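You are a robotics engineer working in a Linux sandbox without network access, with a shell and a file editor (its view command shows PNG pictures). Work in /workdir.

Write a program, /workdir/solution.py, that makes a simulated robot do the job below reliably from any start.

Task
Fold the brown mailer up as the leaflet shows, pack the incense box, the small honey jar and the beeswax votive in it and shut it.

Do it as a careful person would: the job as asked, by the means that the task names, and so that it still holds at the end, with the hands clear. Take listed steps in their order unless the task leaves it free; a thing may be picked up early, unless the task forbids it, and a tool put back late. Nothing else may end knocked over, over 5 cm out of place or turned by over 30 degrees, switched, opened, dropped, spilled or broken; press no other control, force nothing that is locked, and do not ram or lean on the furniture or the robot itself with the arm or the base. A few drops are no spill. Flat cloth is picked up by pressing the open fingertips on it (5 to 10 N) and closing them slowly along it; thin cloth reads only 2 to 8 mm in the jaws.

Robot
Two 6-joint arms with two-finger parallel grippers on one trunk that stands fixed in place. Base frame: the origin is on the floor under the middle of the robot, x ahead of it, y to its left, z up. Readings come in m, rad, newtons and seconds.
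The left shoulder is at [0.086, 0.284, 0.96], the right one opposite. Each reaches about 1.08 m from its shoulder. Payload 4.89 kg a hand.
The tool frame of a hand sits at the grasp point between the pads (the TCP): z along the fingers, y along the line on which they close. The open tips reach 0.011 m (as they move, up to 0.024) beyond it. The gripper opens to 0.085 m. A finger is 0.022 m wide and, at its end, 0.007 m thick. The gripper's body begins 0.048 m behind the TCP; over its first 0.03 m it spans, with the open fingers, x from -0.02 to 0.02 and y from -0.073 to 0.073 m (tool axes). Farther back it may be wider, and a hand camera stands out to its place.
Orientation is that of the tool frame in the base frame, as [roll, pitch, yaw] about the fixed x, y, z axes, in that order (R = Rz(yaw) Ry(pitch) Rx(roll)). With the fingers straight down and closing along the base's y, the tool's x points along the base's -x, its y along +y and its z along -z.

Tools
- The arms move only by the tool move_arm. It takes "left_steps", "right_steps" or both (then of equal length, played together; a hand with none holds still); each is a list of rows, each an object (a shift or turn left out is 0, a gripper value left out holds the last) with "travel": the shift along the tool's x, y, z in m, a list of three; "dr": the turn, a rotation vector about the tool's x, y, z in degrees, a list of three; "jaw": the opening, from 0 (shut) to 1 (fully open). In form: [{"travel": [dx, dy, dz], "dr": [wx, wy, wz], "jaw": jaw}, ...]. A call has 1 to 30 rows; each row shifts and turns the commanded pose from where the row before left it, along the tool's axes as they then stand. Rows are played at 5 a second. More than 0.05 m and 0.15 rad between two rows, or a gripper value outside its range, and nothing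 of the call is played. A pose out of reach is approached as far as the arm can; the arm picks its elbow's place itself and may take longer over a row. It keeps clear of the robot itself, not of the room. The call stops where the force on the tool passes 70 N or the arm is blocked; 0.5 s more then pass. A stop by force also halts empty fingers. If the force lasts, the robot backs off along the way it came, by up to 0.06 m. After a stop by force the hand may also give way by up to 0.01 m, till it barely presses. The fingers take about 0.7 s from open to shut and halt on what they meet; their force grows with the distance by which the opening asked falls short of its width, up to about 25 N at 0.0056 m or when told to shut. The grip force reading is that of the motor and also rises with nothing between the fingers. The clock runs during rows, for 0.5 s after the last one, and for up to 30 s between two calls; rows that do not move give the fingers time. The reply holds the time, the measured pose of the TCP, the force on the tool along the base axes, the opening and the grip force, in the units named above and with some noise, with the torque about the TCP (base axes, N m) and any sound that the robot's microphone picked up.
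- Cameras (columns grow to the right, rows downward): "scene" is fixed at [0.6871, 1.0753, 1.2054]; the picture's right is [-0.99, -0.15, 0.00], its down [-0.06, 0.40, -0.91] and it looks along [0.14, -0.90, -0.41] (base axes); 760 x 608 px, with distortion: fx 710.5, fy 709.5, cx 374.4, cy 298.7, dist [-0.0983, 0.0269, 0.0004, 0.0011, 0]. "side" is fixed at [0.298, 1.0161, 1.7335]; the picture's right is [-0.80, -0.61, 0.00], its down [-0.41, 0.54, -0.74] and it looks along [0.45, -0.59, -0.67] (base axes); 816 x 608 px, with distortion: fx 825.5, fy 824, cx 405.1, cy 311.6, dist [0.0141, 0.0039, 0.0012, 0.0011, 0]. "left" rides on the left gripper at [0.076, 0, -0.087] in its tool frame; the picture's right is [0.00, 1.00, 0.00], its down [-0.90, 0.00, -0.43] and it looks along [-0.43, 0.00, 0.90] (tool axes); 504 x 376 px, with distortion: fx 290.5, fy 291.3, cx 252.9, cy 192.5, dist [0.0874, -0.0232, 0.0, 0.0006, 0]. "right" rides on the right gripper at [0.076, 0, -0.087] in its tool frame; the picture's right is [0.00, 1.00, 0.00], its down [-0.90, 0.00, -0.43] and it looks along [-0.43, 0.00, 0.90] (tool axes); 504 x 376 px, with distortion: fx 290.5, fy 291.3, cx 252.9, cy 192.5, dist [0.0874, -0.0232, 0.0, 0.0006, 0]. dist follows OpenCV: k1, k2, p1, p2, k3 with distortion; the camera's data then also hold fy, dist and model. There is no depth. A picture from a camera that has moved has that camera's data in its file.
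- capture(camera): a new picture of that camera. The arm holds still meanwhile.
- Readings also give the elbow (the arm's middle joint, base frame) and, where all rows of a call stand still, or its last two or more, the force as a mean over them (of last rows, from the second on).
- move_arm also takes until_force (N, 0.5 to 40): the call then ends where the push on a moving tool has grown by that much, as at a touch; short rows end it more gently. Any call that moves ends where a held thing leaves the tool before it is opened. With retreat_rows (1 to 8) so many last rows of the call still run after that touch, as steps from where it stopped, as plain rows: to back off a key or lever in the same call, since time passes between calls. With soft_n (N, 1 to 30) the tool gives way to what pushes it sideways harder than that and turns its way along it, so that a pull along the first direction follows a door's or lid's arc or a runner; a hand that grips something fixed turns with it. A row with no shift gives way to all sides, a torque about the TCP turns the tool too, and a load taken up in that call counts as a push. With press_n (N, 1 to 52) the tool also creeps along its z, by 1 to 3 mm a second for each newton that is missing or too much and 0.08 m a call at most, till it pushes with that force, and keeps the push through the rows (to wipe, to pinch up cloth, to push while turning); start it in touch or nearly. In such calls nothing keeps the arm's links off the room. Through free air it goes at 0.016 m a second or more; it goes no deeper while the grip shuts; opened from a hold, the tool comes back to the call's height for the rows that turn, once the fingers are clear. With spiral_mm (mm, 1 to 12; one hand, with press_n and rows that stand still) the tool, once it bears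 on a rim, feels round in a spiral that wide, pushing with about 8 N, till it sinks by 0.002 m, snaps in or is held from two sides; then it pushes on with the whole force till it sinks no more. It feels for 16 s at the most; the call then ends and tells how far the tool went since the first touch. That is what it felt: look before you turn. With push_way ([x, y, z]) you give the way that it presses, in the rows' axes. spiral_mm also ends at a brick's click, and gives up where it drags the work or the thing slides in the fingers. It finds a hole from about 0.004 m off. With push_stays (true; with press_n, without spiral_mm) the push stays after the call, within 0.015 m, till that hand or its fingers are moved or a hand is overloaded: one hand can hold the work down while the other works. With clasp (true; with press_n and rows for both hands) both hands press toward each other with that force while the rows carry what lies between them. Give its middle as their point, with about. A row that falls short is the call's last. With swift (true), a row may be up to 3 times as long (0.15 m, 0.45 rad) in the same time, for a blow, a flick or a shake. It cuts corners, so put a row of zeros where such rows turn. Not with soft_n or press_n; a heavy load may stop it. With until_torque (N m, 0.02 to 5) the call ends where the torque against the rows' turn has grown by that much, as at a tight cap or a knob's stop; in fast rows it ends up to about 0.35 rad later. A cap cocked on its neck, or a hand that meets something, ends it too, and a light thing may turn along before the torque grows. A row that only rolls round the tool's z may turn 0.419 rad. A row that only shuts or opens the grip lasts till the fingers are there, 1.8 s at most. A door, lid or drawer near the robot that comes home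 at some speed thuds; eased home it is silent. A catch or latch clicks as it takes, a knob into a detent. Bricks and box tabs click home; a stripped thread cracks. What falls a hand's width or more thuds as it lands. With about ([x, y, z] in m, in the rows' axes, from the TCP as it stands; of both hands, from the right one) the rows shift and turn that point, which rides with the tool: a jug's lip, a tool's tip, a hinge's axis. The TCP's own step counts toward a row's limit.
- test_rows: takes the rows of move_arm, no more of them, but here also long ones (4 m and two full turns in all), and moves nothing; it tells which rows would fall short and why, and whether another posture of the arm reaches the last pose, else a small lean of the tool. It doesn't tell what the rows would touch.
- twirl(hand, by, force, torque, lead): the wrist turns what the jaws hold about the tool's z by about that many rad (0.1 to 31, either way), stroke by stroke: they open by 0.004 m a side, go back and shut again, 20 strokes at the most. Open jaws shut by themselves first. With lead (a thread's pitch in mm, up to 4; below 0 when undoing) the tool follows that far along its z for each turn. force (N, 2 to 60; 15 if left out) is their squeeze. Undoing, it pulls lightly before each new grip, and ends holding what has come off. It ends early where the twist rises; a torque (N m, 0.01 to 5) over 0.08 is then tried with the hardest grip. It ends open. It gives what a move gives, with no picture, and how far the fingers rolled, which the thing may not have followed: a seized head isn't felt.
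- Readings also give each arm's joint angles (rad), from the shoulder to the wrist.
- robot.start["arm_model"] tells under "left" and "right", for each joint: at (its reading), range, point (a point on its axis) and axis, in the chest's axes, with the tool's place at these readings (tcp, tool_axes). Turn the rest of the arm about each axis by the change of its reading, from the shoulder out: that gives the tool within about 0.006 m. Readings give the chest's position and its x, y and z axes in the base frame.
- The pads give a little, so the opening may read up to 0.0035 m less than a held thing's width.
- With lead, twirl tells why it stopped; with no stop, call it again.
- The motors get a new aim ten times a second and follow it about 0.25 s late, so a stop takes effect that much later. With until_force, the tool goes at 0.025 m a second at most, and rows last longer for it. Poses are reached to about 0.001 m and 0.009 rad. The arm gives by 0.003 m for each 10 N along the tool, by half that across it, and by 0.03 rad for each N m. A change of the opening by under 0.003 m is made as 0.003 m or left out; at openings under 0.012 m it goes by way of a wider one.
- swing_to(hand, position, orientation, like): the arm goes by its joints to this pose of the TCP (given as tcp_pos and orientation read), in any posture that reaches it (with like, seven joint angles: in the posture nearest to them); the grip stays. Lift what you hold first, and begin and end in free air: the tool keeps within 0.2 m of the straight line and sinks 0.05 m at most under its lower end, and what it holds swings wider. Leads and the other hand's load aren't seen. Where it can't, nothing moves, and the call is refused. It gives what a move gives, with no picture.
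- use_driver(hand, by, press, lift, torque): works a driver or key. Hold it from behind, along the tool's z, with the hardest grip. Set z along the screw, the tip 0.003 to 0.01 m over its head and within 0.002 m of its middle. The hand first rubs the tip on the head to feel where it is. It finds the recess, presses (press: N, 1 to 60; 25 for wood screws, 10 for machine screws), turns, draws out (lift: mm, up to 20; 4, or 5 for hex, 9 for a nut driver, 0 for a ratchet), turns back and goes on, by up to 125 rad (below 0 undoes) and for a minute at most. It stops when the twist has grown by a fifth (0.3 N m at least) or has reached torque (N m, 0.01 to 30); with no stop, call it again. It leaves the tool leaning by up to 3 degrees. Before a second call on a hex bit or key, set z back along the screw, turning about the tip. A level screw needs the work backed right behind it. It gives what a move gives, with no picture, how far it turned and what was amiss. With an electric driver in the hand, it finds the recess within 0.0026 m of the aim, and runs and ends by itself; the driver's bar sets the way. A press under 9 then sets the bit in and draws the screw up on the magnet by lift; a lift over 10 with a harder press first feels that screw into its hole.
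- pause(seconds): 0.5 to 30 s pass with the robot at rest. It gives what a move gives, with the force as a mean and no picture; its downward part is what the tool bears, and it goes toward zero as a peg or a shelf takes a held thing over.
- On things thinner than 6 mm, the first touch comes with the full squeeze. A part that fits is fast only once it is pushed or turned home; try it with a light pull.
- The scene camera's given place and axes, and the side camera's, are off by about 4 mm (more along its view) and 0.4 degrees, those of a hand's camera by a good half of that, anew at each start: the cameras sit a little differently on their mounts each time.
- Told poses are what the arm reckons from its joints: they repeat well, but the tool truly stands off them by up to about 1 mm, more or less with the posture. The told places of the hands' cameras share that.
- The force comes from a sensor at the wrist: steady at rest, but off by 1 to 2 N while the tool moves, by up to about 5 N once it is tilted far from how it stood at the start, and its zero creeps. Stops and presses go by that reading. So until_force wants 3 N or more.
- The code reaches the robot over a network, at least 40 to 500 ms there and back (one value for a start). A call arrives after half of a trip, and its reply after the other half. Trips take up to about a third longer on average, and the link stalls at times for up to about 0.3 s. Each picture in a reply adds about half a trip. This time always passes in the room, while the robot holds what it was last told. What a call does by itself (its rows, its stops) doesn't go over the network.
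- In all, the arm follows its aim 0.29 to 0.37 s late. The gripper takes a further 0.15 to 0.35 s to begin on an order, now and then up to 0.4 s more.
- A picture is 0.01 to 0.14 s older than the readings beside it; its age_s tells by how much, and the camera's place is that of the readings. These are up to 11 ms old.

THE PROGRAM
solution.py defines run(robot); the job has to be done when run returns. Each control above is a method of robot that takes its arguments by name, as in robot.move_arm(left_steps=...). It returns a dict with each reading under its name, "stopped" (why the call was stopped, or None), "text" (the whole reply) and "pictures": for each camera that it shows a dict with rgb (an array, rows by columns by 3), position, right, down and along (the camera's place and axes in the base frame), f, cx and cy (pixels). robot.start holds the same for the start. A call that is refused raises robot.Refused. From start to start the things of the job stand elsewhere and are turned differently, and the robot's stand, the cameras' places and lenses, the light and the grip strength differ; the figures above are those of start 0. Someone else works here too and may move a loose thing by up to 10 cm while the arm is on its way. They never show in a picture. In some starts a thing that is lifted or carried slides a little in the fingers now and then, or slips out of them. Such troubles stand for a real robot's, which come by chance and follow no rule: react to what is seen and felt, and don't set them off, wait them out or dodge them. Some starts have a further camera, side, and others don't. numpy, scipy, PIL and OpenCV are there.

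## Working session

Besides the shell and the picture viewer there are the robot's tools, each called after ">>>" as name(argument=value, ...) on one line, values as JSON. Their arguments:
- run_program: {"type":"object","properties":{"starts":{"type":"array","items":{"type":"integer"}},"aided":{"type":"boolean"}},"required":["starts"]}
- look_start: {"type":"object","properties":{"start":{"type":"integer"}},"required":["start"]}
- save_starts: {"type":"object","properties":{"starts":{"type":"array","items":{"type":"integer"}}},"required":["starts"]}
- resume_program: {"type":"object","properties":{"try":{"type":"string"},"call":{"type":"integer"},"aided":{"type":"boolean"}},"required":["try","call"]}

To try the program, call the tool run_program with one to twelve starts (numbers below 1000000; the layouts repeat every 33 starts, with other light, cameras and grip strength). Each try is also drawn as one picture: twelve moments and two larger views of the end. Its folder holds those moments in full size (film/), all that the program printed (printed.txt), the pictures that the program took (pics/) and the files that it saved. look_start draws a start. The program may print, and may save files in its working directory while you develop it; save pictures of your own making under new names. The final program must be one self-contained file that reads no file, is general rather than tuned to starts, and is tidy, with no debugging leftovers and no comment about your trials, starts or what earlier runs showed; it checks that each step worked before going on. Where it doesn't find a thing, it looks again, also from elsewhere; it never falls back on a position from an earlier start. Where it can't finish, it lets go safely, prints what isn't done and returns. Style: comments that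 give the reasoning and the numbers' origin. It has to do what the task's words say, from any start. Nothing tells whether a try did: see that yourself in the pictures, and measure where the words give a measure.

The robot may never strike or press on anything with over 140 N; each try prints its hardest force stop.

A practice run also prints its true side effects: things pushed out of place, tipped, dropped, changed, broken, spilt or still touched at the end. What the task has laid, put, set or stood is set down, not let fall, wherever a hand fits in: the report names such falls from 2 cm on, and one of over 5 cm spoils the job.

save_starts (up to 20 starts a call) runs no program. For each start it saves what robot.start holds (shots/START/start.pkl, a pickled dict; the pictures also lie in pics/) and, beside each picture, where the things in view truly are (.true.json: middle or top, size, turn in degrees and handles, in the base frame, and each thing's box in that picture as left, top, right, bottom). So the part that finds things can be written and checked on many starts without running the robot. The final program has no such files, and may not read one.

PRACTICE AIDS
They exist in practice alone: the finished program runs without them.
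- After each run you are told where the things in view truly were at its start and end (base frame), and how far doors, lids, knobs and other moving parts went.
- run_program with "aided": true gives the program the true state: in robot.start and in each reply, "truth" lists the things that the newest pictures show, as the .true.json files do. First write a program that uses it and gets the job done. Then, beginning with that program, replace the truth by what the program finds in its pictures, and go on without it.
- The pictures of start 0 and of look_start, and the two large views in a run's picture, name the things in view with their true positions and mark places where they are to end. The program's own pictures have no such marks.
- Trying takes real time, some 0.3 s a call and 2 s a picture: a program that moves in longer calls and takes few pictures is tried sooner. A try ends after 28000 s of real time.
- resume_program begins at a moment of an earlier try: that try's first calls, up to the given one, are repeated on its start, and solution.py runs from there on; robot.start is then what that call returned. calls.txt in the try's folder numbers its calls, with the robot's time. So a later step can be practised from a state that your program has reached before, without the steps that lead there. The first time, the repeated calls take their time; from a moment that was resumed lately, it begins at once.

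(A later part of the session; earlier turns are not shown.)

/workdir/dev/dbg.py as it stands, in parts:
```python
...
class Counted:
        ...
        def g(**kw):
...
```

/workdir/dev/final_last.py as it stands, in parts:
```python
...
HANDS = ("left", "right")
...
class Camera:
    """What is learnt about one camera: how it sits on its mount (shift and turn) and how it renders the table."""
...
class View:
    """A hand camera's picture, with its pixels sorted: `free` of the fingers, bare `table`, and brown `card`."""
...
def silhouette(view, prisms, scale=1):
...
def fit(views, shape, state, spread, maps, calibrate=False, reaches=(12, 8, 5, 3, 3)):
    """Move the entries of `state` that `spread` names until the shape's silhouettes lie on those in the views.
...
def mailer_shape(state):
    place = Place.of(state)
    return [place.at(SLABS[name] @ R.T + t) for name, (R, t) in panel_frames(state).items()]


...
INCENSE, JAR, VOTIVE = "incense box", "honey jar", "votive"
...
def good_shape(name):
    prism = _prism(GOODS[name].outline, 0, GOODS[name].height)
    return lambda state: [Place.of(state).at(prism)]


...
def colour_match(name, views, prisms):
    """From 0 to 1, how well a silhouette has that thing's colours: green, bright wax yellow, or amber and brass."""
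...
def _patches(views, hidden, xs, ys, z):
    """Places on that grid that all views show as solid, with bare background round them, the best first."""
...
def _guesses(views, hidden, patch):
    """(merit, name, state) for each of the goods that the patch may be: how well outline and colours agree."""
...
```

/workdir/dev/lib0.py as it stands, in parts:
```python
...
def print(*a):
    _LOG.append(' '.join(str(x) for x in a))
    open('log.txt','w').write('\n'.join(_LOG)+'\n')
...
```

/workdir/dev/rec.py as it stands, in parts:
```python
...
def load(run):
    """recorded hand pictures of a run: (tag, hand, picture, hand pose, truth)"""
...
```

View /workdir/runs/053_start103/film.png

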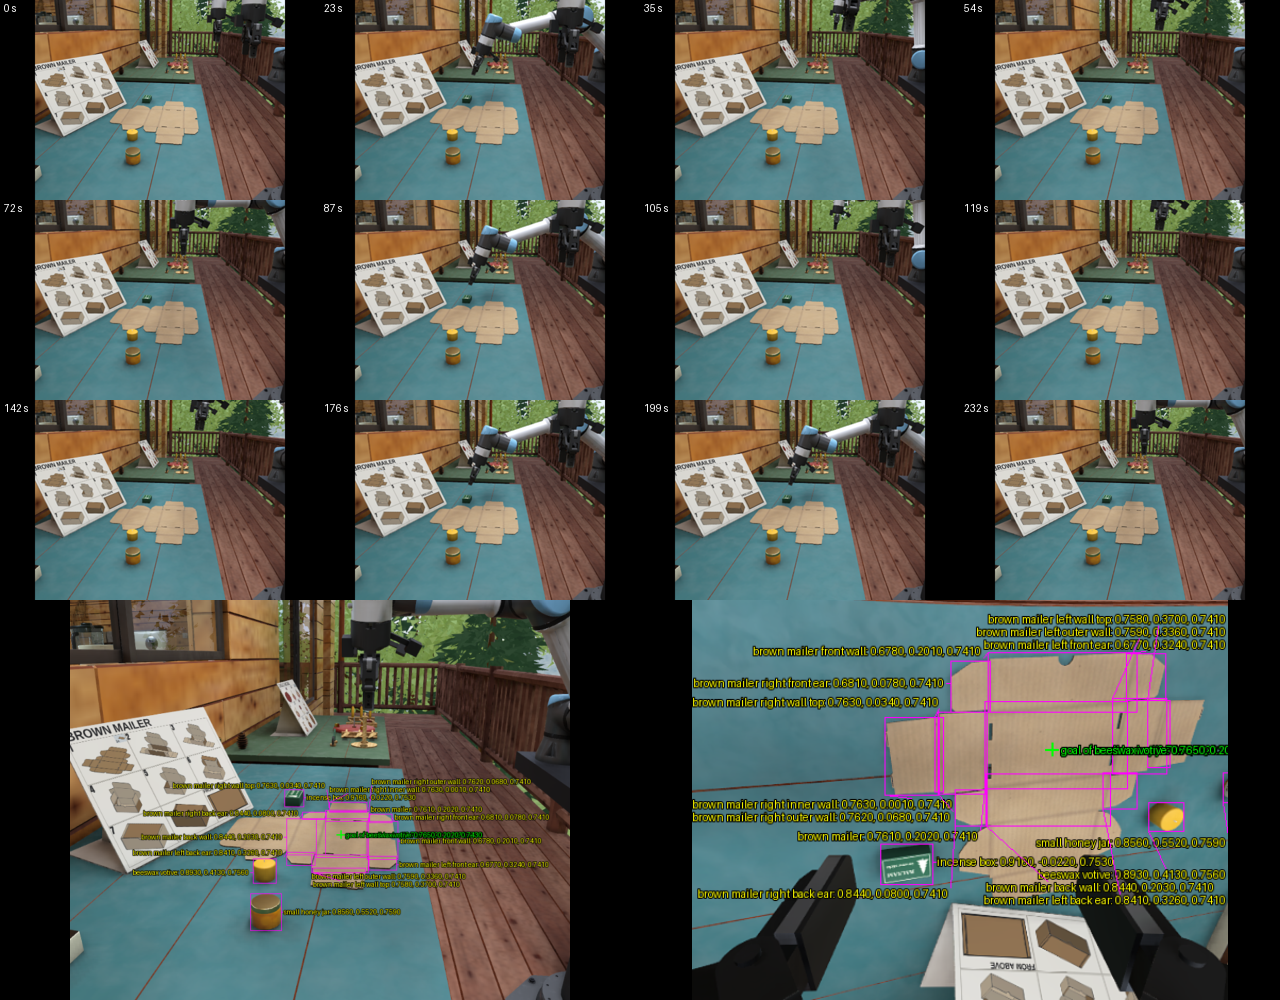

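```bash
cd /workdir && cat dev/see.py
```

```text
# ---------------------------------------------------------------- seeing
# Only the hand cameras are used: they get close, and the fixed ones are too far off for the 2 mm that folding needs.
USUAL_TABLE = 750.0  # a table's usual height: the first guess, which is then fitted and at last felt
MOUNT_SPREAD = (2.0, 2.0, 3.0, 0.25, 0.25, 0.25)  # how far a hand camera may sit off its told place and axes


def _pick(image, uv, outside=0):
    """The picture's values at the nearest pixels."""
    u, v = np.rint(uv[..., 0]).astype(int), np.rint(uv[..., 1]).astype(int)
    inside = (u >= 0) & (u < image.shape[1]) & (v >= 0) & (v < image.shape[0])
    return np.where(inside, image[v.clip(0, image.shape[0] - 1), u.clip(0, image.shape[1] - 1)], outside)


def _chroma(rgb):
    """Brightness, and red and blue against green, as logarithms: shade changes the first alone, a cast adds a constant."""
    log = np.log(cv2.GaussianBlur(rgb.astype(np.float32), (0, 0), 0.6) + 4)
    return np.dstack([log[..., 1], log[..., 0] - log[..., 1], log[..., 2] - log[..., 1]])


class Camera:
    """What is learnt about one camera: how it sits on its mount (shift and turn) and how it renders the table."""

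    def __init__(self):
        self.mount = np.zeros(6)
        self.table_colour = None


class View:
    """A hand camera's picture, with its pixels sorted: `free` of the fingers, bare `table`, and brown `card`."""

    def __init__(self, picture, camera, hand_pose):
        self.camera = camera
        self.position = np.array(picture["position"]) * 1000
        self.axes = Rot.from_matrix(np.column_stack([picture[k] for k in ("right", "down", "along")])).as_matrix()
        self.focal = np.array([picture["f"], picture.get("fy", picture["f"])])
        self.centre = np.array([picture["cx"], picture["cy"]])
        self.dist = picture.get("dist", np.zeros(5))
        self.chroma = _chroma(picture["rgb"])
        self.free = self._beside_fingers(*hand_pose)
        if camera.table_colour is None:
            camera.table_colour = self._commonest_colour()
        self._classify(camera.table_colour)

    def project(self, points, mount=None):
        mount = self.camera.mount if mount is None else mount
        q = ((points - self.position) @ self.axes - mount[:3]) @ Rot.from_rotvec(mount[3:], degrees=True).as_matrix()
        # Points far outside the picture are drawn in to where the lens model still holds.
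        xy = q[..., :2] / np.maximum(q[..., 2], np.hypot(q[..., 0], q[..., 1]) / 1.3 + 1e-9)[..., None]
        x, y = xy[..., 0], xy[..., 1]
        k1, k2, p1, p2, k3 = self.dist
        r2 = x * x + y * y
        s = 1 + r2 * (k1 + r2 * (k2 + r2 * k3))
        return np.stack([x * s + 2 * p1 * x * y + p2 * (r2 + 2 * x * x),
                         y * s + p1 * (r2 + 2 * y * y) + 2 * p2 * x * y], -1) * self.focal + self.centre

    def _beside_fingers(self, p, R, gap):
        """The pixels that the hand leaves free. Each finger is two hulls of sections (half width, y from, y to, z)."""
        free, t, g = np.ones(self.chroma.shape[:2], np.uint8), tip_reach(gap), gap / 2
        for s in (-1, 1):
            for sections in (((13, g - 2, g + 12, t + 2), (13, g - 2, g + 17, t - 38)),
                             ((13, g - 2, g + 17, t - 34), (21, g - 2, g + 34, t - 45), (20, g / 2, 74, -62))):
                corners = [(sx * x, s * y, z) for x, y0, y1, z in sections for sx in (-1, 1) for y in (y0, y1)]
                uv = self.project(np.array(corners) @ R.T + p, np.zeros(6))
                cv2.fillConvexPoly(free, cv2.convexHull(np.rint(uv).astype(np.int32)), 0)
        return cv2.erode(free, np.ones((7, 7), np.uint8))

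    def _commonest_colour(self):
        """The table fills the space before the robot. Of what lies there only the card, warm in hue, is as large."""
        uv = self.project(grid(np.arange(620, 1000, 5), np.arange(-300, 300, 5), USUAL_TABLE))
        uv = np.rint(uv[_pick(self.free, uv) > 0]).astype(int)
        colours = self.chroma[uv[:, 1], uv[:, 0]]
        colours = colours[(colours[:, 0] > np.log(40)) & (colours[:, 1] - colours[:, 2] < 0.15)]
        if len(colours) < 100:
            raise Trouble("no table is in view")
        alike = np.linalg.norm(colours[::20, None, 1:] - colours[:, 1:], axis=2) < 0.06
        return np.median(colours[alike[alike.sum(1).argmax()]], 0)

    def _classify(self, colour):
        """All colours are taken against the table's, which cancels the light and the camera's cast."""
        off = self.chroma - colour
        like = (off[..., 0] > -0.8) & (abs(off[..., 1]) < 0.2) & (abs(off[..., 2]) < 0.09) & (self.free > 0)
        # Sheen and shade drift over the table, so each pixel is compared with the table round it.
        weight = cv2.GaussianBlur(like.astype(np.float32), (0, 0), 18)[..., None]
        self.hue = off - cv2.GaussianBlur(off * like[..., None], (0, 0), 18) / (weight + 0.01)
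        dark, red, blue = np.minimum(self.hue[..., 0], 0), self.hue[..., 1], self.hue[..., 2]
        # The divisors are how far grain and shadows take the blue-green table: to half its brightness, but little in hue.
        self.strange = np.sqrt((dark / 0.75) ** 2 + (red / np.where(red > 0, 0.24, 0.45)) ** 2 + (blue / 0.12) ** 2) - 1
        self.table = (self.strange < 0) & (self.free > 0)
        # Card has more red than the table and less blue, about 0.25 in their sum; the floor boards are redder still.
        self.card = (red > 0.35) & (blue < -0.15) & (abs(red + blue - 0.25) < 0.19) & (self.free > 0)
        # This passes zero in the blurred step from table to card, which places an edge to a fraction of a pixel.
        self.warmth = red - blue - 0.42

    def on_card(self, mask):
        """The same view with the card inside that mask counted as bare background, like the table."""
        view, (bright, red, blue) = copy(self), self.hue.transpose(2, 0, 1)
        usual = np.median(np.append((red + blue)[mask & self.card], 0.25))
        # The goods are yellower than card (wax, honey), greener (the carton) or brighter (the jar's metal lid).
        yellower = usual - 0.11 + 0.07 * np.minimum(bright, 0) - red - blue
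        foreign = 4 * np.maximum.reduce([yellower, 0.36 - red, bright - 0.45])
        view.strange = np.where(mask, np.minimum(self.strange, foreign), self.strange).astype(np.float32)
        view.table = (view.strange < 0) & (self.free > 0)
        return view


def carve(views, points, thing):
    """For each point: -1 if any view shows the table through it, else +1 if one shows `thing(view)` there, else 0."""
    empty, filled = np.zeros((2, *points.shape[:-1]), bool)
    for view in views:
        uv = view.project(points)
        empty |= _pick(view.table, uv, False)
        filled |= _pick(thing(view), uv, False)
    return np.where(empty, -1, filled).astype(np.float32)


def table_edge(views, z):
    """The x of the table's near edge, which runs along y: where 20 mm of table begin, with neither table nor card before."""
    xs, steps = np.arange(450, 760, 1.0), []
    for view in views:
        uv = view.project(grid(xs, view.position[1] + np.arange(-300, 300, 5), z))
        table, beyond = _pick(view.table, uv, False), _pick((view.free > 0) & ~view.table & ~view.card, uv, False)
        for on, off in zip(table.T, beyond.T):
            i = np.argmax(np.convolve(on, np.ones(20), "valid") > 19)
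            if i > 10 and off[i - 10:i - 3].all():
                steps.append(xs[i])
    return float(np.median(steps)) if len(steps) > 20 else None


# ---------------------------------------------------------------- fitting shapes to outlines
# A shape is a function that takes a state (x, y, z, yaw, and the mailer's folds by name) to prisms in the base frame.
def _subdivided(outline, step=10.0):
    """The outline with corners at most `step` apart, so that its edges bend with the lens."""
    outline = np.array(outline, float)
    return np.vstack([np.linspace(a, b, int(np.ceil(np.linalg.norm(b - a) / step)), endpoint=False)
                      for a, b in zip(outline, np.roll(outline, -1, 0))])


def _prism(outline, low, high):
    return np.array([np.column_stack([outline, np.full(len(outline), z)]) for z in (low, high)])


def corners_of(prisms):
    return np.vstack([prism.reshape(-1, 3) for prism in prisms])


def silhouette(view, prisms, scale=1):
    mask = np.zeros(np.multiply(view.free.shape, scale), np.uint8)
    for prism in prisms:
        # OpenCV takes corners in sixteenths of a pixel here.
        low, high = np.rint(((view.project(prism) + 0.5) * scale - 0.5) * 16).astype(np.int32)
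        for face in (low, high):
            cv2.fillPoly(mask, [face], 1, shift=4)
        for quad in np.stack([low, high, np.roll(high, 1, 0), np.roll(low, 1, 0)], 1):
            cv2.fillConvexPoly(mask, quad, 1, shift=4)
    return mask


def _edge_samples(prisms):
    """Points 4 to 5 mm apart along the prisms' edges, each as two corners' numbers and the share of the second."""
    rows, first = [], 0
    for prism in prisms:
        n, i = prism.shape[1], np.arange(prism.shape[1])
        for face in (first, first + n):
            rows += [np.column_stack([face + i, face + (i + 1) % n, np.full(n, k)]) for k in (0.25, 0.75)]
        if (height := np.linalg.norm(prism[1, 0] - prism[0, 0])) > 10:
            rows += [np.column_stack([first + i, first + n + i, np.full(n, k)])
                     for k in np.arange(3, height - 2, 4) / height]
        first += 2 * n
    rows = np.vstack(rows)
    return rows[:, 0].astype(int), rows[:, 1].astype(int), rows[:, 2:]


def _find_edges(view, prisms, samples, reach, signed, telling):
    """Look up to `reach` pixels across the silhouette for the nearest step from the thing to the table.

    Gives the samples' numbers, the outward normals and the steps' places in the picture, and how many samples could
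    have had a step: those that have a pixel of `telling` outside them.
    """
    a, b, k = samples
    uv = view.project(corners_of(prisms))
    at, along = uv[a] * (1 - k) + uv[b] * k, uv[b] - uv[a]
    length = np.linalg.norm(along, axis=1, keepdims=True)
    normal = along[:, ::-1] * [1, -1] / (length + 1e-9)
    mask = silhouette(view, prisms, 3)

    def covered(by):
        return _pick(mask, (at + normal * by + 0.5) * 3 - 0.5, 1) > 0

    # Blur hides what is narrower than a few pixels, so a sample needs 2 of the thing inside and 4 of table outside.
    normal *= np.where(covered(0.9), -1, 1)[:, None]
    outermost = ~covered(0.9) & ~covered(2.5) & ~covered(4) & covered(-1) & covered(-2)
    chosen = np.flatnonzero(outermost & (length[:, 0] > 1.5))
    if not len(chosen):
        return chosen, np.zeros((0, 2)), np.zeros((0, 2)), 0
    offsets = np.arange(-reach - 3, reach + 3.1, 0.5)
    line = at[chosen, None] + normal[chosen, None] * offsets[:, None]
    value = cv2.remap(signed, *line.astype(np.float32).transpose(2, 0, 1), cv2.INTER_LINEAR)
    table, free = _pick(view.table, line, False), _pick(view.free, line) > 0
    i = np.arange(6, len(offsets) - 7)
    step = ((value[:, i] > 0) & (value[:, i + 1] <= 0) & (value[:, i - 2] > 0) & (value[:, i - 5] > 0)
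            & table[:, i + 5] & table[:, i + 7] & free[:, i - 6] & free[:, i + 7])
    best = i[np.argmin(np.where(step, abs(offsets[i]), np.inf), 1)]
    rows, found = np.arange(len(chosen)), step.any(1)
    inner, outer = value[rows, best], value[rows, best + 1]
    offset = offsets[best] + 0.5 * inner / np.where(found, inner - outer, 1)
    could = found | (free.all(1) & _pick(telling, line[:, -1], False))
    return chosen[found], normal[chosen][found], (at[chosen] + normal[chosen] * offset[:, None])[found], int(could.sum())


def fit(views, shape, state, spread, maps, calibrate=False, reaches=(12, 8, 5, 3, 3)):
    """Move the entries of `state` that `spread` names until the shape's silhouettes lie on those in the views.

    `spread` tells how far each may be off. `maps(view)` gives a picture that is positive on the thing, and the pixels
    against which its edge would show. With `calibrate` the cameras' mounts are fitted too. Each round looks for the
    edges within the next of `reaches`. Gives the new state, the number of edge points that agree, and their share.
    """
    names, state = list(spread), dict(state)
    cameras = list(dict.fromkeys(view.camera for view in views)) if calibrate else []
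    # The last unknown is how far blur moves all edges outward, in pixels.
    sigma = np.r_[list(spread.values()), np.tile(MOUNT_SPREAD, len(cameras)), 0.3]
    first = np.r_[[state.setdefault(n, 0.0) for n in names], np.ravel([c.mount for c in cameras]), 0.0]
    x, samples = first.copy(), _edge_samples(shape(state))

    def apply(x):
        state.update(zip(names, x))
        for camera, mount in zip(cameras, x[len(names):-1].reshape(-1, 6)):
            camera.mount = mount
        return shape(state)

    def residuals(x, edges):
        corners, (a, b, k) = corners_of(apply(x)), samples
        points = corners[a] * (1 - k) + corners[b] * k
        return np.concatenate([((view.project(points[i]) - seen) * normal).sum(1)
                               for view, (i, normal, seen, _) in zip(views, edges)]) + x[-1]

    for reach in reaches:
        prisms = apply(x)
        edges = [_find_edges(view, prisms, samples, reach, *maps(view)) for view in views]
        r = residuals(x, edges)
        slope = np.column_stack([(residuals(x + d, edges) - r) * 100 for d in np.diag(sigma) / 100])
        u = np.zeros(len(x))
        for _ in range(8):
            # Least squares that play down far points. Neighbours err alike, so each counts as good to 1.5 pixels only.
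            weighted = slope.T / (1.5 ** 2 * (1 + ((r + slope @ u) / (reach / 5)) ** 2))
            u = -np.linalg.solve(weighted @ slope + np.eye(len(x)), weighted @ r + (x - first) / sigma)
        x = x + u * sigma
    agree = int((abs(residuals(x, edges)) < 1.2).sum())
    return state, agree, agree / max(sum(e[3] for e in edges), 1)


# ---------------------------------------------------------------- finding the mailer
SLABS = {name: _prism(_subdivided(panel[3]), -CARD / 2, CARD / 2) for name, panel in PANELS.items()}


def mailer_shape(state):
    place = Place.of(state)
    return [place.at(SLABS[name] @ R.T + t) for name, (R, t) in panel_frames(state).items()]


def card_maps(view):
    return view.warmth, view.table | view.card


def search_mailer(views, state, yaws, xs, ys):
    """The state, with a place on that grid and one of those yaws, in which the mailer best fills what may be card."""
    inner = []
    for name, (R, t) in panel_frames(state).items():
        outline = np.array(PANELS[name][3], np.float32)
        spots = grid(*(np.arange(a + 4, b, 8) for a, b in zip(outline.min(0), outline.max(0))), 0).reshape(-1, 3)
        inner.append(spots[[cv2.pointPolygonTest(outline, tuple(p[:2]), False) > 0 for p in spots]] @ R.T + t)
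    inner, cell = np.vstack(inner), xs[1] - xs[0]
    # The model is cut into layers 25 mm thick, each matched with what the views allow at its height. It fits into 300 mm.
    half, layers = int(300 / cell), np.rint(inner[:, 2] / 25).astype(int)
    wide = [np.arange(-half, len(v) + half) * cell + v[0] for v in (xs, ys)]
    maps = {n: carve(views, grid(*wide, state["z"] + max(25 * n, 2)), lambda v: v.card) for n in set(layers)}
    best = (-np.inf,)
    for yaw in yaws:
        cells = np.rint((inner @ rot(Z, yaw).T)[:, :2] / cell).astype(int) + half
        stamps = {n: np.zeros((2 * half + 1,) * 2, np.float32) for n in maps}
        for n, stamp in stamps.items():
            np.add.at(stamp, tuple(cells[layers == n].T), 1 / len(inner))
        # A band of bare table is wanted round the whole, or any wide brown surface would do.
        shadow = cv2.dilate((sum(stamps.values()) > 0).astype(np.uint8), np.ones((3, 3), np.uint8))
        band = cv2.dilate(shadow, np.ones((5, 5), np.uint8)) - shadow
        stamps[0] -= band * np.float32(0.5 / band.sum())
        score = sum(cv2.matchTemplate(maps[n], stamps[n], cv2.TM_CCORR) for n in maps)
        i, j = np.unravel_index(score.argmax(), score.shape)
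        best = max(best, (score[i, j], xs[i], ys[j], yaw))
    return {**state, **dict(zip(("x", "y", "yaw"), best[1:]))}


def mismatch(views, state):
    """The pixels in which the mailer's silhouettes and the pictures contradict each other; doubtful ones count 0.3."""
    count = 0
    for view in views:
        mask = silhouette(view, mailer_shape(state)) > 0
        count += (mask & view.table).sum() + (~mask & view.card).sum() + 0.3 * (mask & ~view.card & (view.free > 0)).sum()
    return count


def locate_mailer(views, state, loose, choices):
    """The mailer's state as the views show it, starting from what it should be; None if they don't show it.

    `loose` tells how far each fold may have moved; `choices` lists the angles that some may have, the likeliest last.
    """
    state = {**state, **{name: angles[-1] for name, angles in choices.items()}}
    spread = {"x": 15, "y": 15, "yaw": 5, **loose, **dict.fromkeys(choices, 12)}
    # The top of the upright lid is so near the cameras that a few degrees of lean move it by many pixels.
    leans = (0, -8, 8) if "back wall" in spread else (0,)
    # A true fit has most of its edge points within a pixel; fewer while the cameras' mounts aren't known yet.
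    good, enough = (0.8, 0.65) if views[0].camera.mount.any() else (0.6, 0.4)
    fits = []
    for anew in (False, True):
        if anew:
            # It may have been moved by 100 mm, or not have followed the hands at all.
            near = [np.arange(-180, 181, 6) + state[k] for k in "xy"]
            state = search_mailer(views, state, state["yaw"] + np.arange(-60, 61, 4), *near)
        for name, angles in choices.items():
            # Another angle than the likeliest has to explain 150 pixels more, about what noise along an edge comes to.
            costs = [mismatch(views, {**state, name: angle}) + 150 * (angle != angles[-1]) for angle in angles]
            state[name] = angles[np.argmin(costs)]
        starts = [{**state, "back wall": state["back wall"] + lean} if lean else state for lean in leans]
        fits += [fit(views, mailer_shape, start, spread, card_maps, reaches=wide + (12, 8, 5, 3, 3))
                 for start in starts for wide in ((), (45, 30, 20))]
        found, agree, share = max(fits, key=lambda f: f[1] * f[2])
        if DEBUG and share < good: DEBUG(f"   fit {agree} {share:.2f}")
        if share > good:
            break
    return found if agree > 80 and share > enough else None


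# ---------------------------------------------------------------- finding the goods
def _circle(diameter):
    return [heading(a)[:2] * diameter / 2 for a in range(0, 360, 15)]


# Their measured sizes, in the order of packing. `width` is what the jaws span. `grip` is the height at which the pads
# take hold: 15 to 17 mm of finger lie on the thing, and the knuckles stay above the mailer's walls.
Good = namedtuple("Good", "outline height width grip")
INCENSE, JAR, VOTIVE = "incense box", "honey jar", "votive"
INCENSE_LENGTH = 70.0
GOODS = {INCENSE: Good(_subdivided([(35, 21), (-35, 21), (-35, -21), (35, -21)], 8), 26.0, 42.0, 17.0),
         JAR: Good(_circle(46), 38.0, 46.0, 29.0),
         VOTIVE: Good(_circle(42), 33.0, 42.0, 26.0)}


def good_shape(name):
    prism = _prism(GOODS[name].outline, 0, GOODS[name].height)
    return lambda state: [Place.of(state).at(prism)]


def radius_of(name):
    return np.linalg.norm(GOODS[name].outline, axis=1).max()


def apart(a, b):
    return np.hypot(a["x"] - b["x"], a["y"] - b["y"])


def colour_match(name, views, prisms):
    """From 0 to 1, how well a silhouette has that thing's colours: green, bright wax yellow, or amber and brass."""
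    inside = [(cv2.erode(silhouette(view, prisms), np.ones((3, 3), np.uint8)) & view.free) > 0 for view in views]
    hue = np.vstack([view.hue[mask] for view, mask in zip(views, inside)])
    if len(hue) < 30:
        return 0.0
    bright, red, blue = hue.T
    wax = (blue < -0.6) & (red + 0.65 * blue < 0.12) & (bright > -0.45)
    warm, green = red - blue > 0.75, (red < 0.3) & (blue < -0.06)
    # Print covers up to half of the carton; labels, glare and shade take about a quarter of the others.
    return min({INCENSE: 2 * green.mean(), VOTIVE: 1.3 * wax.mean(), JAR: 1.3 * (warm & ~wax).mean()}[name], 1)


def _patches(views, hidden, xs, ys, z):
    """Places on that grid that all views show as solid, with bare background round them, the best first."""
    cell = xs[1] - xs[0]
    # At 16 mm, about their middle, all three goods fill a radius of 19 mm, and none reaches beyond 42.
    solid = carve(views, grid(xs, ys, z + 16), lambda v: ~v.table & ~hidden[v] & (v.free > 0))
    radius = np.linalg.norm(grid(*[np.arange(-(62 // cell), 62 // cell + 1) * cell] * 2, 0), axis=2)
    disc, ring = radius < 19, (radius > 42) & (radius < 62)
    inner, outer, middle = (cv2.filter2D(solid, -1, k / k.sum()) for k in (disc, ring, np.exp(-(radius / 22) ** 2)))
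    score = np.where(inner > 0.6, inner - outer + 0.3 * middle / max(middle.max(), 0.1), 0)
    for _ in range(10):
        i, j = np.unravel_index(score.argmax(), score.shape)
        if score[i, j] < 1.0:
            return
        score[np.hypot(*np.meshgrid(xs - xs[i], ys - ys[j], indexing="ij")) < 40] = 0
        yield {"x": xs[i], "y": ys[j], "z": z}


def _guesses(views, hidden, patch):
    """(merit, name, state) for each of the goods that the patch may be: how well outline and colours agree."""
    for name in GOODS:
        shape, spread = good_shape(name), {"x": 10, "y": 10, **({"yaw": 30} if name == INCENSE else {})}
        for yaw in (0, 45, 90, 135) if name == INCENSE else (0,):
            state = {**patch, "yaw": yaw}
            if colour_match(name, views, shape(state)) > 0.3:
                state, agree, share = fit(views, shape, state, spread, lambda v: (v.strange, ~hidden[v]),
                                          reaches=(12, 9, 6, 4, 3))
                yield share * colour_match(name, views, shape(state)) * (agree > 20), name, state


def find_goods(views, mailer, known, xs, ys):
    """The goods that stand within that grid, on the table or on the mailer; a known one's spot isn't given to another."""
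    card = {v: cv2.dilate(silhouette(v, mailer_shape(mailer)), np.ones((5, 5), np.uint8)) > 0 for v in views}
    guesses = [g for patch in _patches(views, card, xs, ys, mailer["z"]) for g in _guesses(views, card, patch) if g[0] > 0.3]
    # Against the brown card the amber jar shows only part of its outline, so less agreement has to do there.
    nothing = {v.on_card(mask): np.zeros_like(mask) for v, mask in card.items()}
    for patch in _patches(list(nothing), nothing, xs, ys, mailer["z"] + CARD):
        if all(_pick(mask, v.project(np.array([patch[k] for k in "xyz"])), True) for v, mask in card.items()):
            guesses += [g for g in _guesses(list(nothing), nothing, patch) if g[0] > 0.2]
    found = {}
    for merit, name, state in sorted(guesses, key=lambda g: -g[0]):
        others = [*found.values(), *(s for n, s in known.items() if n != name)]
        if name not in found and all(apart(state, s) > 25 for s in others):
            found[name] = {**state, "merit": merit}
    return found
```

```bash
cd /workdir && ls runs/053_start103/pics | head -20; sed -n 1,40p runs/053_start103/calls.txt | cut -c1-160; cat dev/film.py; cat tmp/h.py
```

```text
000_left.json
000_left.png
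000_right.json
000_right.png
000_scene.json
000_scene.png
000_side.json
000_side.png
003_left.json
003_left.png
004_right.json
004_right.png
008_left.json
008_left.png
009_right.json
009_right.png
014_right.json
014_right.png
018_right.json
018_right.png
1 2.8 s move_arm
2 3.7 s move_arm
3 3.7 s capture
4 3.9 s capture
5 7.1 s move_arm
6 8.0 s move_arm
7 8.1 s capture
8 8.2 s capture
9 12.1 s move_arm
10 16.8 s move_arm
11 17.7 s move_arm
12 17.8 s capture
13 19.4 s move_arm
14 20.7 s move_arm
15 21.6 s move_arm
16 21.7 s capture
17 23.3 s move_arm
18 26.2 s move_arm
19 27.1 s move_arm
20 27.2 s capture
21 27.3 s capture
22 30.2 s move_arm
23 31.1 s move_arm
24 31.1 s capture
25 31.3 s capture
26 34.5 s move_arm
27 35.4 s move_arm
28 35.4 s capture
29 35.6 s capture
30 38.1 s move_arm
31 42.9 s move_arm
32 43.8 s move_arm
33 43.8 s capture
34 45.7 s move_arm
35 48.6 s move_arm
36 49.5 s move_arm
37 49.5 s capture
38 49.7 s capture
39 52.6 s move_arm
40 53.5 s move_arm
import sys,glob,cv2,numpy as np
# film.py run kind idx... : montage of frames
d=sorted(glob.glob('/workdir/runs/'+sys.argv[1]+'*'))[-1]
kind=sys.argv[2]
fs=sorted(glob.glob(d+'/film/*.png')) if kind=='film' else sorted(glob.glob(d+f'/pics/*{kind}.png'))
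idx=[int(a) for a in sys.argv[3:]] or range(len(fs))
ims=[]
for i in idx:
    im=cv2.imread(fs[i]);im=cv2.resize(im,(640,int(640*im.shape[0]/im.shape[1])),interpolation=cv2.INTER_AREA if im.shape[1]>640 else cv2.INTER_CUBIC)
    cv2.putText(im,fs[i].split('/')[-1],(5,20),0,0.6,(0,255,255),2);ims.append(im)
H=max(i.shape[0] for i in ims);ims=[np.pad(i,((0,H-i.shape[0]),(0,0),(0,0))) for i in ims]
n=min(3,len(ims)) if len(ims)!=4 else 2
while len(ims)%n: ims.append(np.zeros_like(ims[0]))
cv2.imwrite('/workdir/tmp/a.png',np.vstack([np.hstack(ims[j:j+n]) for j in range(0,len(ims),n)]));print(len(fs))
import sys;sys.path.insert(0,'/workdir/dev')
src=''.join(open(f'/workdir/dev/{n}.py').read() for n in ('core','see','poses','job','chk'))
exec(src);from rec import load
np.set_printoptions(precision=1,suppress=True,linewidth=200)
DEBUG=False
```

```bash
cd /workdir && cat dev/rec.py && cat > tmp/t1.py <<'E'
exec(open('/workdir/tmp/h.py').read())
import pickle,json
d='/workdir/runs/053_start103'
R=load('053_start103')
print(type(R),len(R))
print([ (r[0],r[1]) for r in pickle.load(open(d+'/rec.pkl','rb'))][:10])
E
python3 tmp/t1.py; python3 - <<'E'
import cv2,numpy as np
a=[cv2.resize(cv2.imread(f'/workdir/runs/053_start103/pics/{n}_right.png'),None,fx=1.4,fy=1.4) for n in ('014','018')]
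cv2.imwrite('/workdir/tmp/a.png',np.hstack(a))
E
```

```text
import sys,time,glob,pickle,cv2,numpy as np
def load(run):
    """recorded hand pictures of a run: (tag, hand, picture, hand pose, truth)"""
    d=sorted(glob.glob('/workdir/runs/'+run+'*'))[0] if not run.startswith('/') else run
    rec=pickle.load(open(d+'/rec.pkl','rb'))
    fs=[f for f in sorted(glob.glob(d+'/pics/*.png'),key=lambda f:int(f.split('/')[-1].split('_')[0])) if f.endswith(('left.png','right.png'))][-len(rec):]
    for r,f in zip(rec,fs):
        assert f.endswith(r[1]+'.png');r[2]['rgb']=cv2.imread(f)[:,:,::-1].copy()
    return rec
<class 'list'> 72
[(3, 'left'), (4, 'right'), (7, 'left'), (8, 'right'), (12, 'right'), (16, 'right'), (20, 'left'), (21, 'right'), (24, 'left'), (25, 'right')]
```

View /workdir/tmp/a.png

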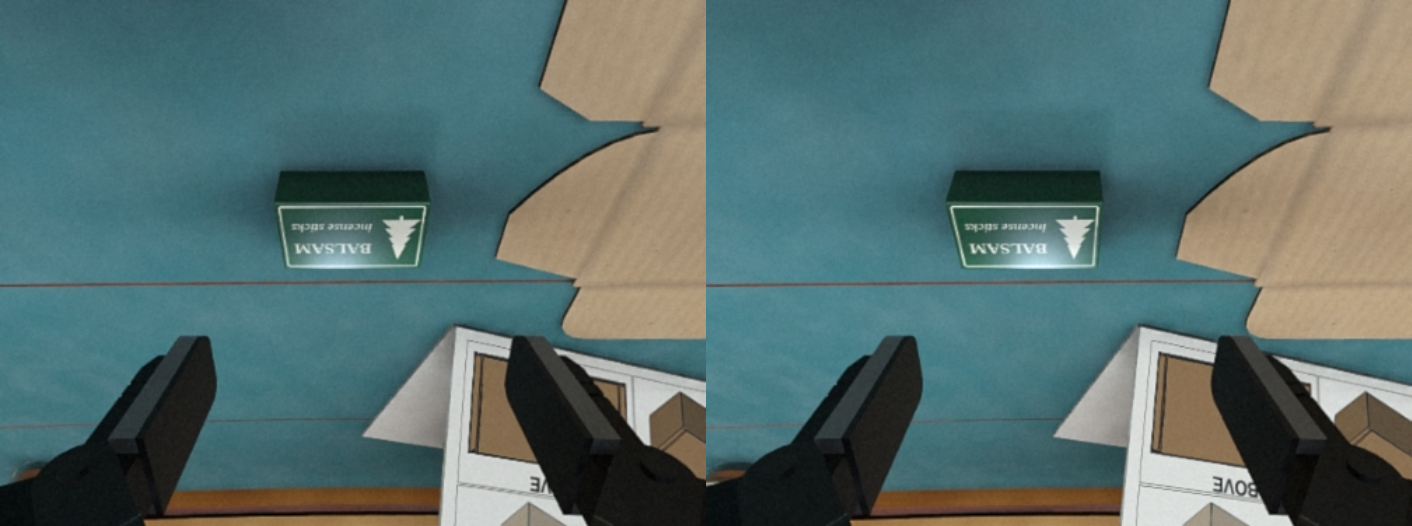

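```bash
cd /workdir && cat > tmp/t1.py <<'E'
exec(open('/workdir/tmp/h.py').read())
R=load('053_start103')
cams={h:Camera() for h in HANDS}
V=[View(r[2],cams[r[1]],r[3]) for r in R[:6]]
M=R[5][5];print(M)
ims=[]
for v,r in zip(V[4:6],R[4:6]):
    t=r[4]['incense box'];c=np.array(t['centre'])*1000;print(c,t['yaw'])
    near=[np.arange(-150,151,3)+c[k] for k in (0,1)]
    card={v:cv2.dilate(silhouette(v,mailer_shape(M)),np.ones((5,5),np.uint8))>0}
    for p in _patches([v],card,*near,M['z']):
        print(p,[(round(g[0],2),g[1],round(g[2]['x']),round(g[2]['y']),round(g[2]['yaw'])) for g in _guesses([v],card,p)])
    st={'x':c[0],'y':c[1],'z':M['z'],'yaw':t['yaw']}
    print('true colour',colour_match(INCENSE,[v],good_shape(INCENSE)(st)), fit([v],good_shape(INCENSE),st,{'x':10,'y':10,'yaw':30},lambda v:(v.strange,~card[v]),reaches=(12,9,6,4,3)))
    im=r[2]['rgb'][:,:,::-1].copy(); im2=im.copy(); im2[v.table]=(255,0,0)
    ims.append(np.hstack([cv2.resize(i[90:230,160:340],None,fx=4,fy=4) for i in (im,im2)]))
    print(v.hue[160:190:4,240])
cv2.imwrite('/workdir/tmp/a.png',np.vstack(ims))
E
python3 tmp/t1.py
```

```text
{'z': np.float64(739.3058642279336), 'x': np.float64(761.9580150047569), 'y': np.float64(204.68944265123528), 'yaw': np.float64(-89.33112400856007)}
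[916. -22. 753.] -90.0
{'x': np.float64(1045.0), 'y': np.float64(47.0), 'z': np.float64(739.3058642279336)} []
{'x': np.float64(907.0), 'y': np.float64(-1.0), 'z': np.float64(739.3058642279336)} [(np.float64(0.24), 'incense box', 904, -5, 0), (0.0, 'incense box', 910, -9, 58), (np.float64(0.0), 'incense box', 921, 9, 69), (np.float64(0.0), 'incense box', 912, -3, 143)]
true colour 1 ({'x': np.float64(918.4183111715263), 'y': np.float64(-19.85767828906966), 'z': np.float64(739.3058642279336), 'yaw': np.float64(-90.31912535918146)}, 71, 0.9726027397260274)
[[ 0.3  0.2 -0.1]
 [ 0.1  0.2 -0. ]
 [ 0.   0.1 -0. ]
 [ 0.1  0.1 -0. ]
 [ 0.3  0.2 -0. ]
 [ 0.3  0.2 -0. ]
 [ 0.4  0.2 -0. ]
 [ 0.5  0.3 -0. ]]
[916. -22. 753.] -90.0
{'x': np.float64(1045.0), 'y': np.float64(53.0), 'z': np.float64(739.3058642279336)} []
{'x': np.float64(907.0), 'y': np.float64(-37.0), 'z': np.float64(739.3058642279336)} [(np.float64(0.25), 'incense box', 904, -34, 0), (np.float64(0.0), 'incense box', 913, -30, 31), (np.float64(0.3), 'incense box', 918, -46, 89), (0.22, 'incense box', 906, -36, 155)]
true colour 1 ({'x': np.float64(918.3237414129479), 'y': np.float64(-19.84446599650559), 'z': np.float64(739.3058642279336), 'yaw': np.float64(-90.4944797333064)}, 78, 1.0)
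[[ 0.2  0.2 -0. ]
 [ 0.3  0.2 -0. ]
 [ 0.1  0.1 -0. ]
 [ 0.2  0.2 -0. ]
 [ 0.5  0.3 -0. ]
 [ 0.6  0.3 -0. ]
 [ 0.5  0.2 -0. ]
 [ 0.6  0.3 -0. ]]
```

View /workdir/tmp/a.png

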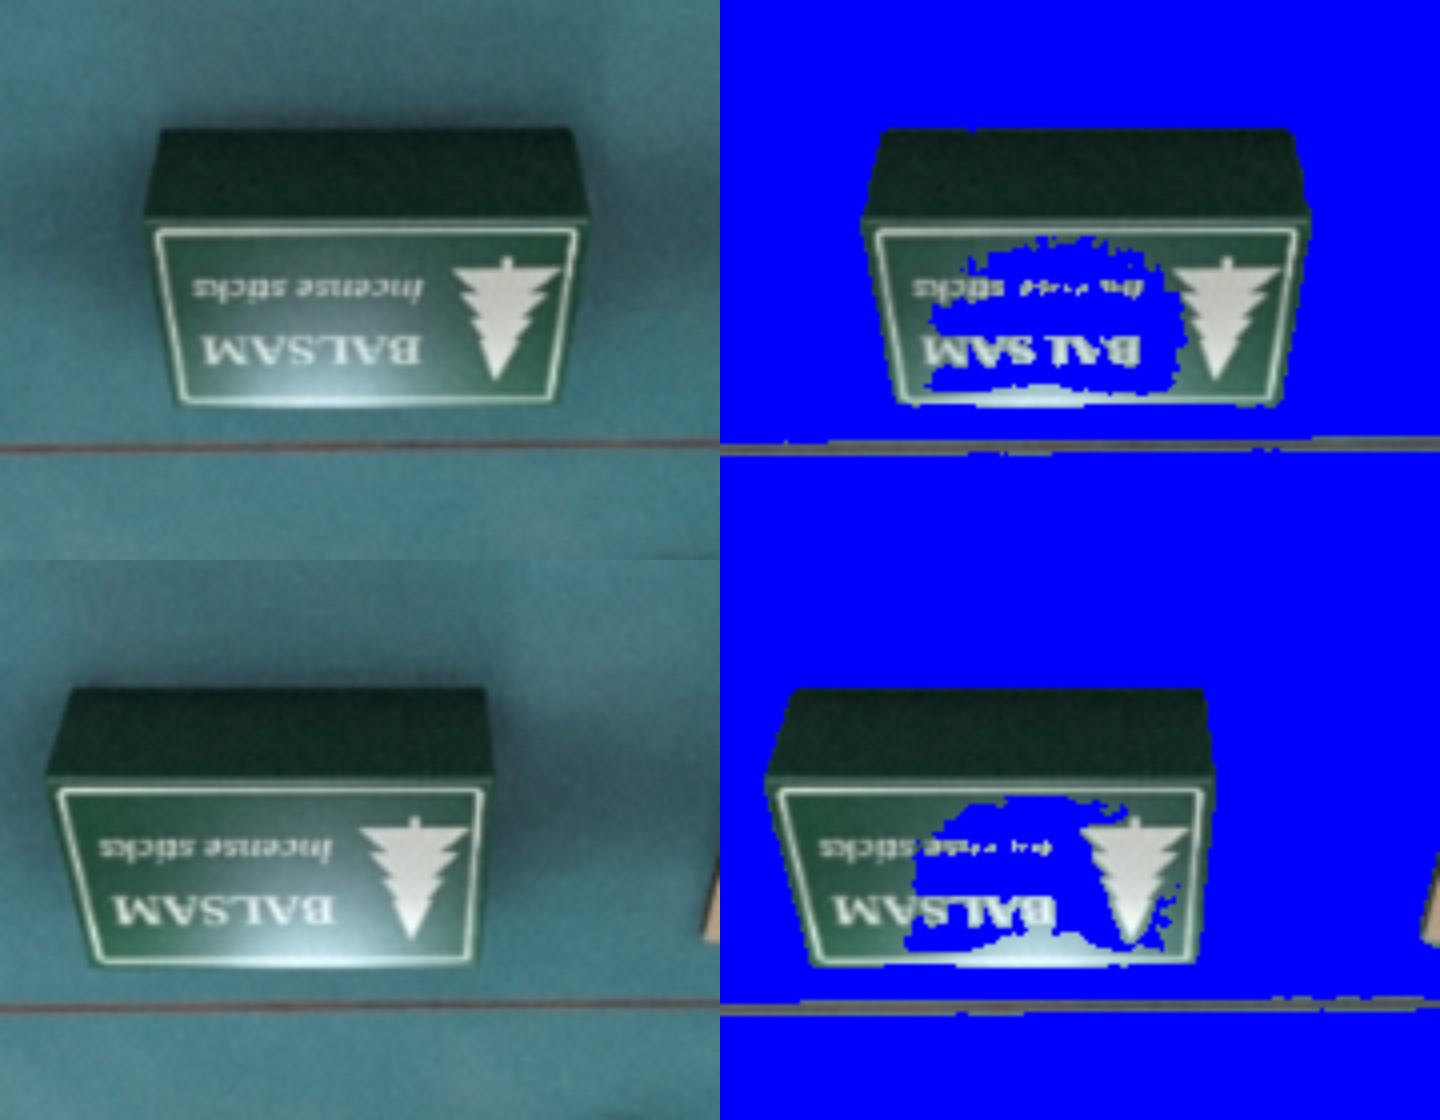

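```bash
cd /workdir && sed -n '/=== lay/,/=== back/p' runs/053_start100/log.txt | cut -c1-200; sed -n '/=== pack/,/=== left/p' runs/053_start104/log.txt | cut -c1-200; ls runs | awk -F_ '{print $1}' | uniq -c | tail -15
```

```text
=== lay #20
pressed #24 t=43  | l F[ 0 -2 13] e[2 0 6] g0.0/15N
look #30 t=54 (708,113,-95) err(-0.2,-2.4,-0.1) 
calibrated 0.87 #38 t=65 (709,115,-95) err(0.5,-0.1,-0.1) z=740.2 edge=597 [ 2.  -1.   0.6 -0.2 -0.  -0.1] [-0.9 -1.6  4.8 -0.1  0.5  0.3]
look #42 t=70 (709,115,-95) err(0.5,-0.1,-0.1) 
pressed #46 t=77  | l F[-3  0 14] e[1 0 6] g0.0/15N | r F[-1  1 13] e[0 0 8] g0.0/15N
retry: drag caught #47 t=78  | l F[-2  1  7] e[0 0 0] g0.0/20N | r F[-1 -1  4] e[0 0 0] g0.0/15N
retry after: the fingertips caught on something #47 t=78 
look #53 t=85 (709,115,-97) err(0.6,0.8,0.7) 
again #53 t=85 
pressed #57 t=92  | l F[ 0 -2 13] e[1 0 6] g0.0/15N | r F[-2 -1 14] e[1 0 8] g0.0/15N
retry: drag caught #58 t=94  | l F[-2  0  3] e[0 0 0] g0.0/20N | r F[-2 -2  3] e[0 0 0] g0.0/15N
retry after: the fingertips caught on something #58 t=94 
look #64 t=100 (708,116,-105) err(0.4,-0.1,-0.3) 
again #64 t=100 
pressed #68 t=107  | l F[-2  1 15] e[1 0 7] g0.0/15N | r F[ 0 -2 14] e[1 1 7] g0.0/16N
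retry: drag caught #69 t=113 box off(10,9,-50) tilt 0  | l F[ 0 -1  3] e[0 0 0] g0.0/15N | r F[0 1 4] e[0 0 0] g0.0/16N
retry after: the fingertips caught on something #69 t=113 box off(10,9,-50) tilt 0 
   fit 76 0.07
look #75 t=120 (719,126,-155) err(1.0,0.5,0.3) 
again #75 t=120 
pressed #79 t=127  | l F[-1  1 14] e[0 0 5] g0.0/16N | r F[-1  0 13] e[ 1 -1  7] g0.0/15N
look #85 t=138 (732,128,-200) err(0.5,0.7,-0.0) 
again #85 t=138 
pressed #89 t=145  | l F[-2  1 13] e[0 0 6] g0.0/15N | r F[ 0  0 12] e[1 0 7] g0.0/16N
retry: drag caught #90 t=147 box off(1,-3,-5) tilt 0  | l F[1 0 3] e[0 0 0] g0.0/16N | r F[-2 -1  2] e[0 0 0] g0.0/15N
retry after: the fingertips caught on something #90 t=147 box off(1,-3,-5) tilt 0 
look #96 t=153 (734,126,-205) err(0.7,1.1,0.2) 
again #96 t=153 
pressed #100 t=160  | l F[-1 -1 15] e[ 1 -1  6] g0.0/15N | r F[ 0  0 14] e[1 1 7] g0.0/15N
retry: drag caught #101 t=162 box off(2,-4,-9) tilt 0  | l F[1 0 4] e[0 0 0] g0.0/15N | r F[-1 -1  3] e[0 0 0] g0.0/15N
retry after: the fingertips caught on something #101 t=162 box off(2,-4,-9) tilt 0 
look #107 t=168 (737,123,-214) err(0.8,0.8,0.3) 
again #107 t=168 
pressed #111 t=175  | l F[ 0 -2 13] e[ 1 -1  6] g0.0/15N | r F[ 0 -1 13] e[1 1 7] g0.0/15N
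retry: drag caught #112 t=178 box off(3,-7,-17) tilt 0  | l F[0 0 3] e[0 0 0] g0.0/15N | r F[-3 -1  4] e[0 0 0] g0.0/15N
retry after: the fingertips caught on something #112 t=178 box off(3,-7,-17) tilt 0 
look #118 t=184 (741,116,-230) err(1.1,0.4,-0.3) 
again #118 t=184 
pressed #122 t=191  | l F[ 1 -2 13] e[ 0 -1  6] g0.0/15N | r F[-4 -2 15] e[1 0 7] g0.0/15N
look #128 t=203 (794,100,-275) err(0.4,0.2,0.5) 
again #128 t=203 
pressed #132 t=210  | l F[-3  0 13] e[0 0 6] g0.0/15N | r F[-3 -2 13] e[1 0 7] g0.0/15N
look #138 t=216 (797,101,-270) err(0.3,0.8,0.1) 
=== back #138
=== pack #256
close look at incense box 0.82 #260 t=563 box off(3,0,0) tilt 0  inc err[-2.1 -0.9] tilt 0
gripped incense box #263 t=570 box off(3,0,0) tilt 0  | r F[2 0 0] e[-1  0 -1] g41.6/13N
pack incense box Grasp(hand='right', toward=-180.0, lean=10.0, width=42.0, gap=70.0) #263 t=570 box off(3,0,0) tilt 0 
   STOP: 574.5 stopped in row 16 (right hand): the held thing left the tool ['pack', '_carry', 'carry', 'move']
slip #264 t=574 box off(3,0,0) tilt 0  inc err[  48.9 -212.9] tilt 0
released #265 t=577 box off(3,0,0) tilt 0  | r F[ 2 -1  0] e[0 0 0] g48.6/0N
retry after: stopped in row 16 (right hand): the held thing left the tool; the commanded pose is now the measured one #266 t=578 box off(3,0,0) tilt 0 
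look #271 t=584 (694,101,-90) err(-2.8,0.5,-0.2) Ltop=90/83 Linner=90/96 Rtop=90/83 Rinner=90/97
refound incense box 0.93 #271 t=584 box off(3,-0,0) tilt 0  inc err[-1.7 -0.5] tilt 0
slide incense box (np.float64(1.5684398286886814), 'right', 240, 10) by [-17.5 -88.3   0. ] #279 t=594 box off(3,-0,0) tilt 0 
pressed #283 t=606 box off(3,-0,0) tilt 0  | r F[2 0 6] e[0 1 2] g0.0/28N
look #289 t=617 (694,101,-90) err(-2.9,0.4,-0.3) Ltop=90/83 Linner=90/96 Rtop=90/83 Rinner=90/97
refound incense box 0.91 #289 t=617 box off(3,-0,0) tilt 0  inc err[-2.1 -0.4] tilt 0
slide incense box (np.float64(1.322387427260455), 'right', 240, 10) by [-17.1 -88.4   0. ] #297 t=627 box off(3,-0,0) tilt 0 
pressed #301 t=638 box off(3,-0,0) tilt 0  | r F[ 1 -1  7] e[0 0 1] g0.0/27N
look #307 t=649 (694,101,-90) err(-3.1,0.3,-0.2) Ltop=90/83 Linner=90/96 Rtop=90/83 Rinner=90/97
refound incense box 0.88 #307 t=649 box off(3,-0,0) tilt 0  inc err[-2.1 -0.6] tilt 0
slide incense box (np.float64(0.8686726732929818), 'right', 240, 10) by [-16.3 -88.5   0. ] #315 t=659 box off(3,-0,0) tilt 0 
pressed #319 t=671 box off(3,-0,0) tilt 0  | r F[ 1 -1  6] e[-1  0  1] g0.0/25N
look #325 t=682 (694,101,-90) err(-2.8,-0.1,-0.3) Ltop=90/83 Linner=90/96 Rtop=90/83 Rinner=90/97
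refound incense box 0.60 #325 t=682 box off(3,0,0) tilt 0  inc err[-2.2  0.2] tilt 0
slide incense box (0.8333333333333334, 'right', 180, 10) by [-16.  -88.6   0. ] #333 t=692 box off(3,0,0) tilt 0 
pressed #336 t=702 box off(3,0,0) tilt 0  | r F[ 1 -1  6] e[-2  0  1] g0.0/24N
look #342 t=713 (694,101,-90) err(-2.8,0.3,-0.3) Ltop=90/83 Linner=90/96 Rtop=90/83 Rinner=90/97
refound incense box 0.59 #342 t=713 box off(3,-0,0) tilt 0  inc err[12.2 13.1] tilt 0
slide incense box (2.5, 'right', 210, 30) by [-22.4 -87.2   0. ] #350 t=723 box off(3,-0,0) tilt 0 
pressed #353 t=733 box off(3,-0,0) tilt 0  | r F[ 1 -1  8] e[-2  0  2] g0.0/23N
look #359 t=744 (694,101,-90) err(-2.6,-0.1,-0.3) Ltop=90/83 Linner=90/96 Rtop=90/83 Rinner=90/97
refound incense box 0.79 #359 t=744 box off(3,0,0) tilt 0  inc err[-2.5  0. ] tilt 0
close look at incense box 0.99 #363 t=752 box off(3,0,0) tilt 0  inc err[-2.  -0.3] tilt 0
gripped incense box #366 t=760 box off(3,0,0) tilt 0  | r F[2 0 1] e[-3  0 -2] g41.6/13N
pack incense box Grasp(hand='right', toward=np.float64(-179.3246796771864), lean=10.0, width=42.0, gap=70.0) #366 t=760 box off(3,0,0) tilt 0 
set incense box -2.1 #369 t=770 box off(3,0,0) tilt 0  | r F[2 0 1] e[0 0 0] g41.6/13N
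released #370 t=772 box off(3,0,0) tilt 0  | r F[ 3 -1  1] e[0 0 0] g48.6/0N
look #375 t=779 (694,101,-90) err(-2.6,0.2,-0.2) Ltop=90/83 Linner=90/96 Rtop=90/83 Rinner=90/97
refound incense box 0.90 #375 t=779 box off(3,-0,0) tilt 0  inc err[-1.4 -0.5] tilt 0 inc in[24.  4. 16.] yaw -90 tilt 0
pushed #378 t=792 box off(3,-3,0) tilt 0  inc in[62.  4. 16.] yaw -90 tilt 0 | r F[2 0 1] e[ 0 -1  1] g0.0/25N
look #383 t=799 (695,98,-90) err(-2.5,-0.2,-0.2) Ltop=90/83 Linner=90/96 Rtop=90/83 Rinner=90/97
close look at honey jar 0.80 #387 t=808  hon err[-0.6 -0.6] tilt 0
gripped honey jar #390 t=815  | l F[0 1 0] e[0 0 0] g45.8/19N
pack honey jar Grasp(hand='left', toward=-170.0, lean=10.0, width=46.0, gap=74.0) #390 t=815 
set honey jar -0.2 #393 t=827  | l F[0 0 1] e[0 0 0] g45.8/19N
released #394 t=829  | l F[0 0 0] e[0 0 0] g53.2/0N
look #399 t=836 (695,98,-90) err(-2.3,-0.0,-0.1) Ltop=90/83 Linner=90/96 Rtop=90/83 Rinner=90/97
refound honey jar 0.77 #399 t=836  hon err[-1.6 -1.4] tilt 0 hon in[-1. 18. 22.] yaw 71 tilt 0
close look at votive 0.56 #403 t=845  vot err[-1.2 -0.9] tilt 0
gripped votive #406 t=853  | l F[0 0 0] e[2 0 1] g41.3/19N
pack votive Grasp(hand='left', toward=-180.0, lean=10.0, width=42.0, gap=70.0) #406 t=853 
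set votive -3.8 #409 t=865  | l F[1 1 0] e[0 0 0] g40.9/18N
released #410 t=867 box off(1,4,-1) tilt 0  | l F[0 1 1] e[0 0 0] g49.7/0N
look #415 t=874 (694,101,-91) err(-2.0,-0.6,0.2) Ltop=90/83 Linner=90/96 Rtop=90/83 Rinner=90/97
refound votive 0.56 #415 t=874  hon err[-0.6 -4.4] tilt 0 vot err[-0.2  0. ] tilt 0 vot in[-44. -17.  20.] yaw -62 tilt 0
=== left wing #415
      6 039
      2 040
      3 041
     10 042
      8 043
      8 044
      1 045
      1 046
      1 047
      1 048
     10 049
      4 050
     11 051
      1 052
      6 053
```

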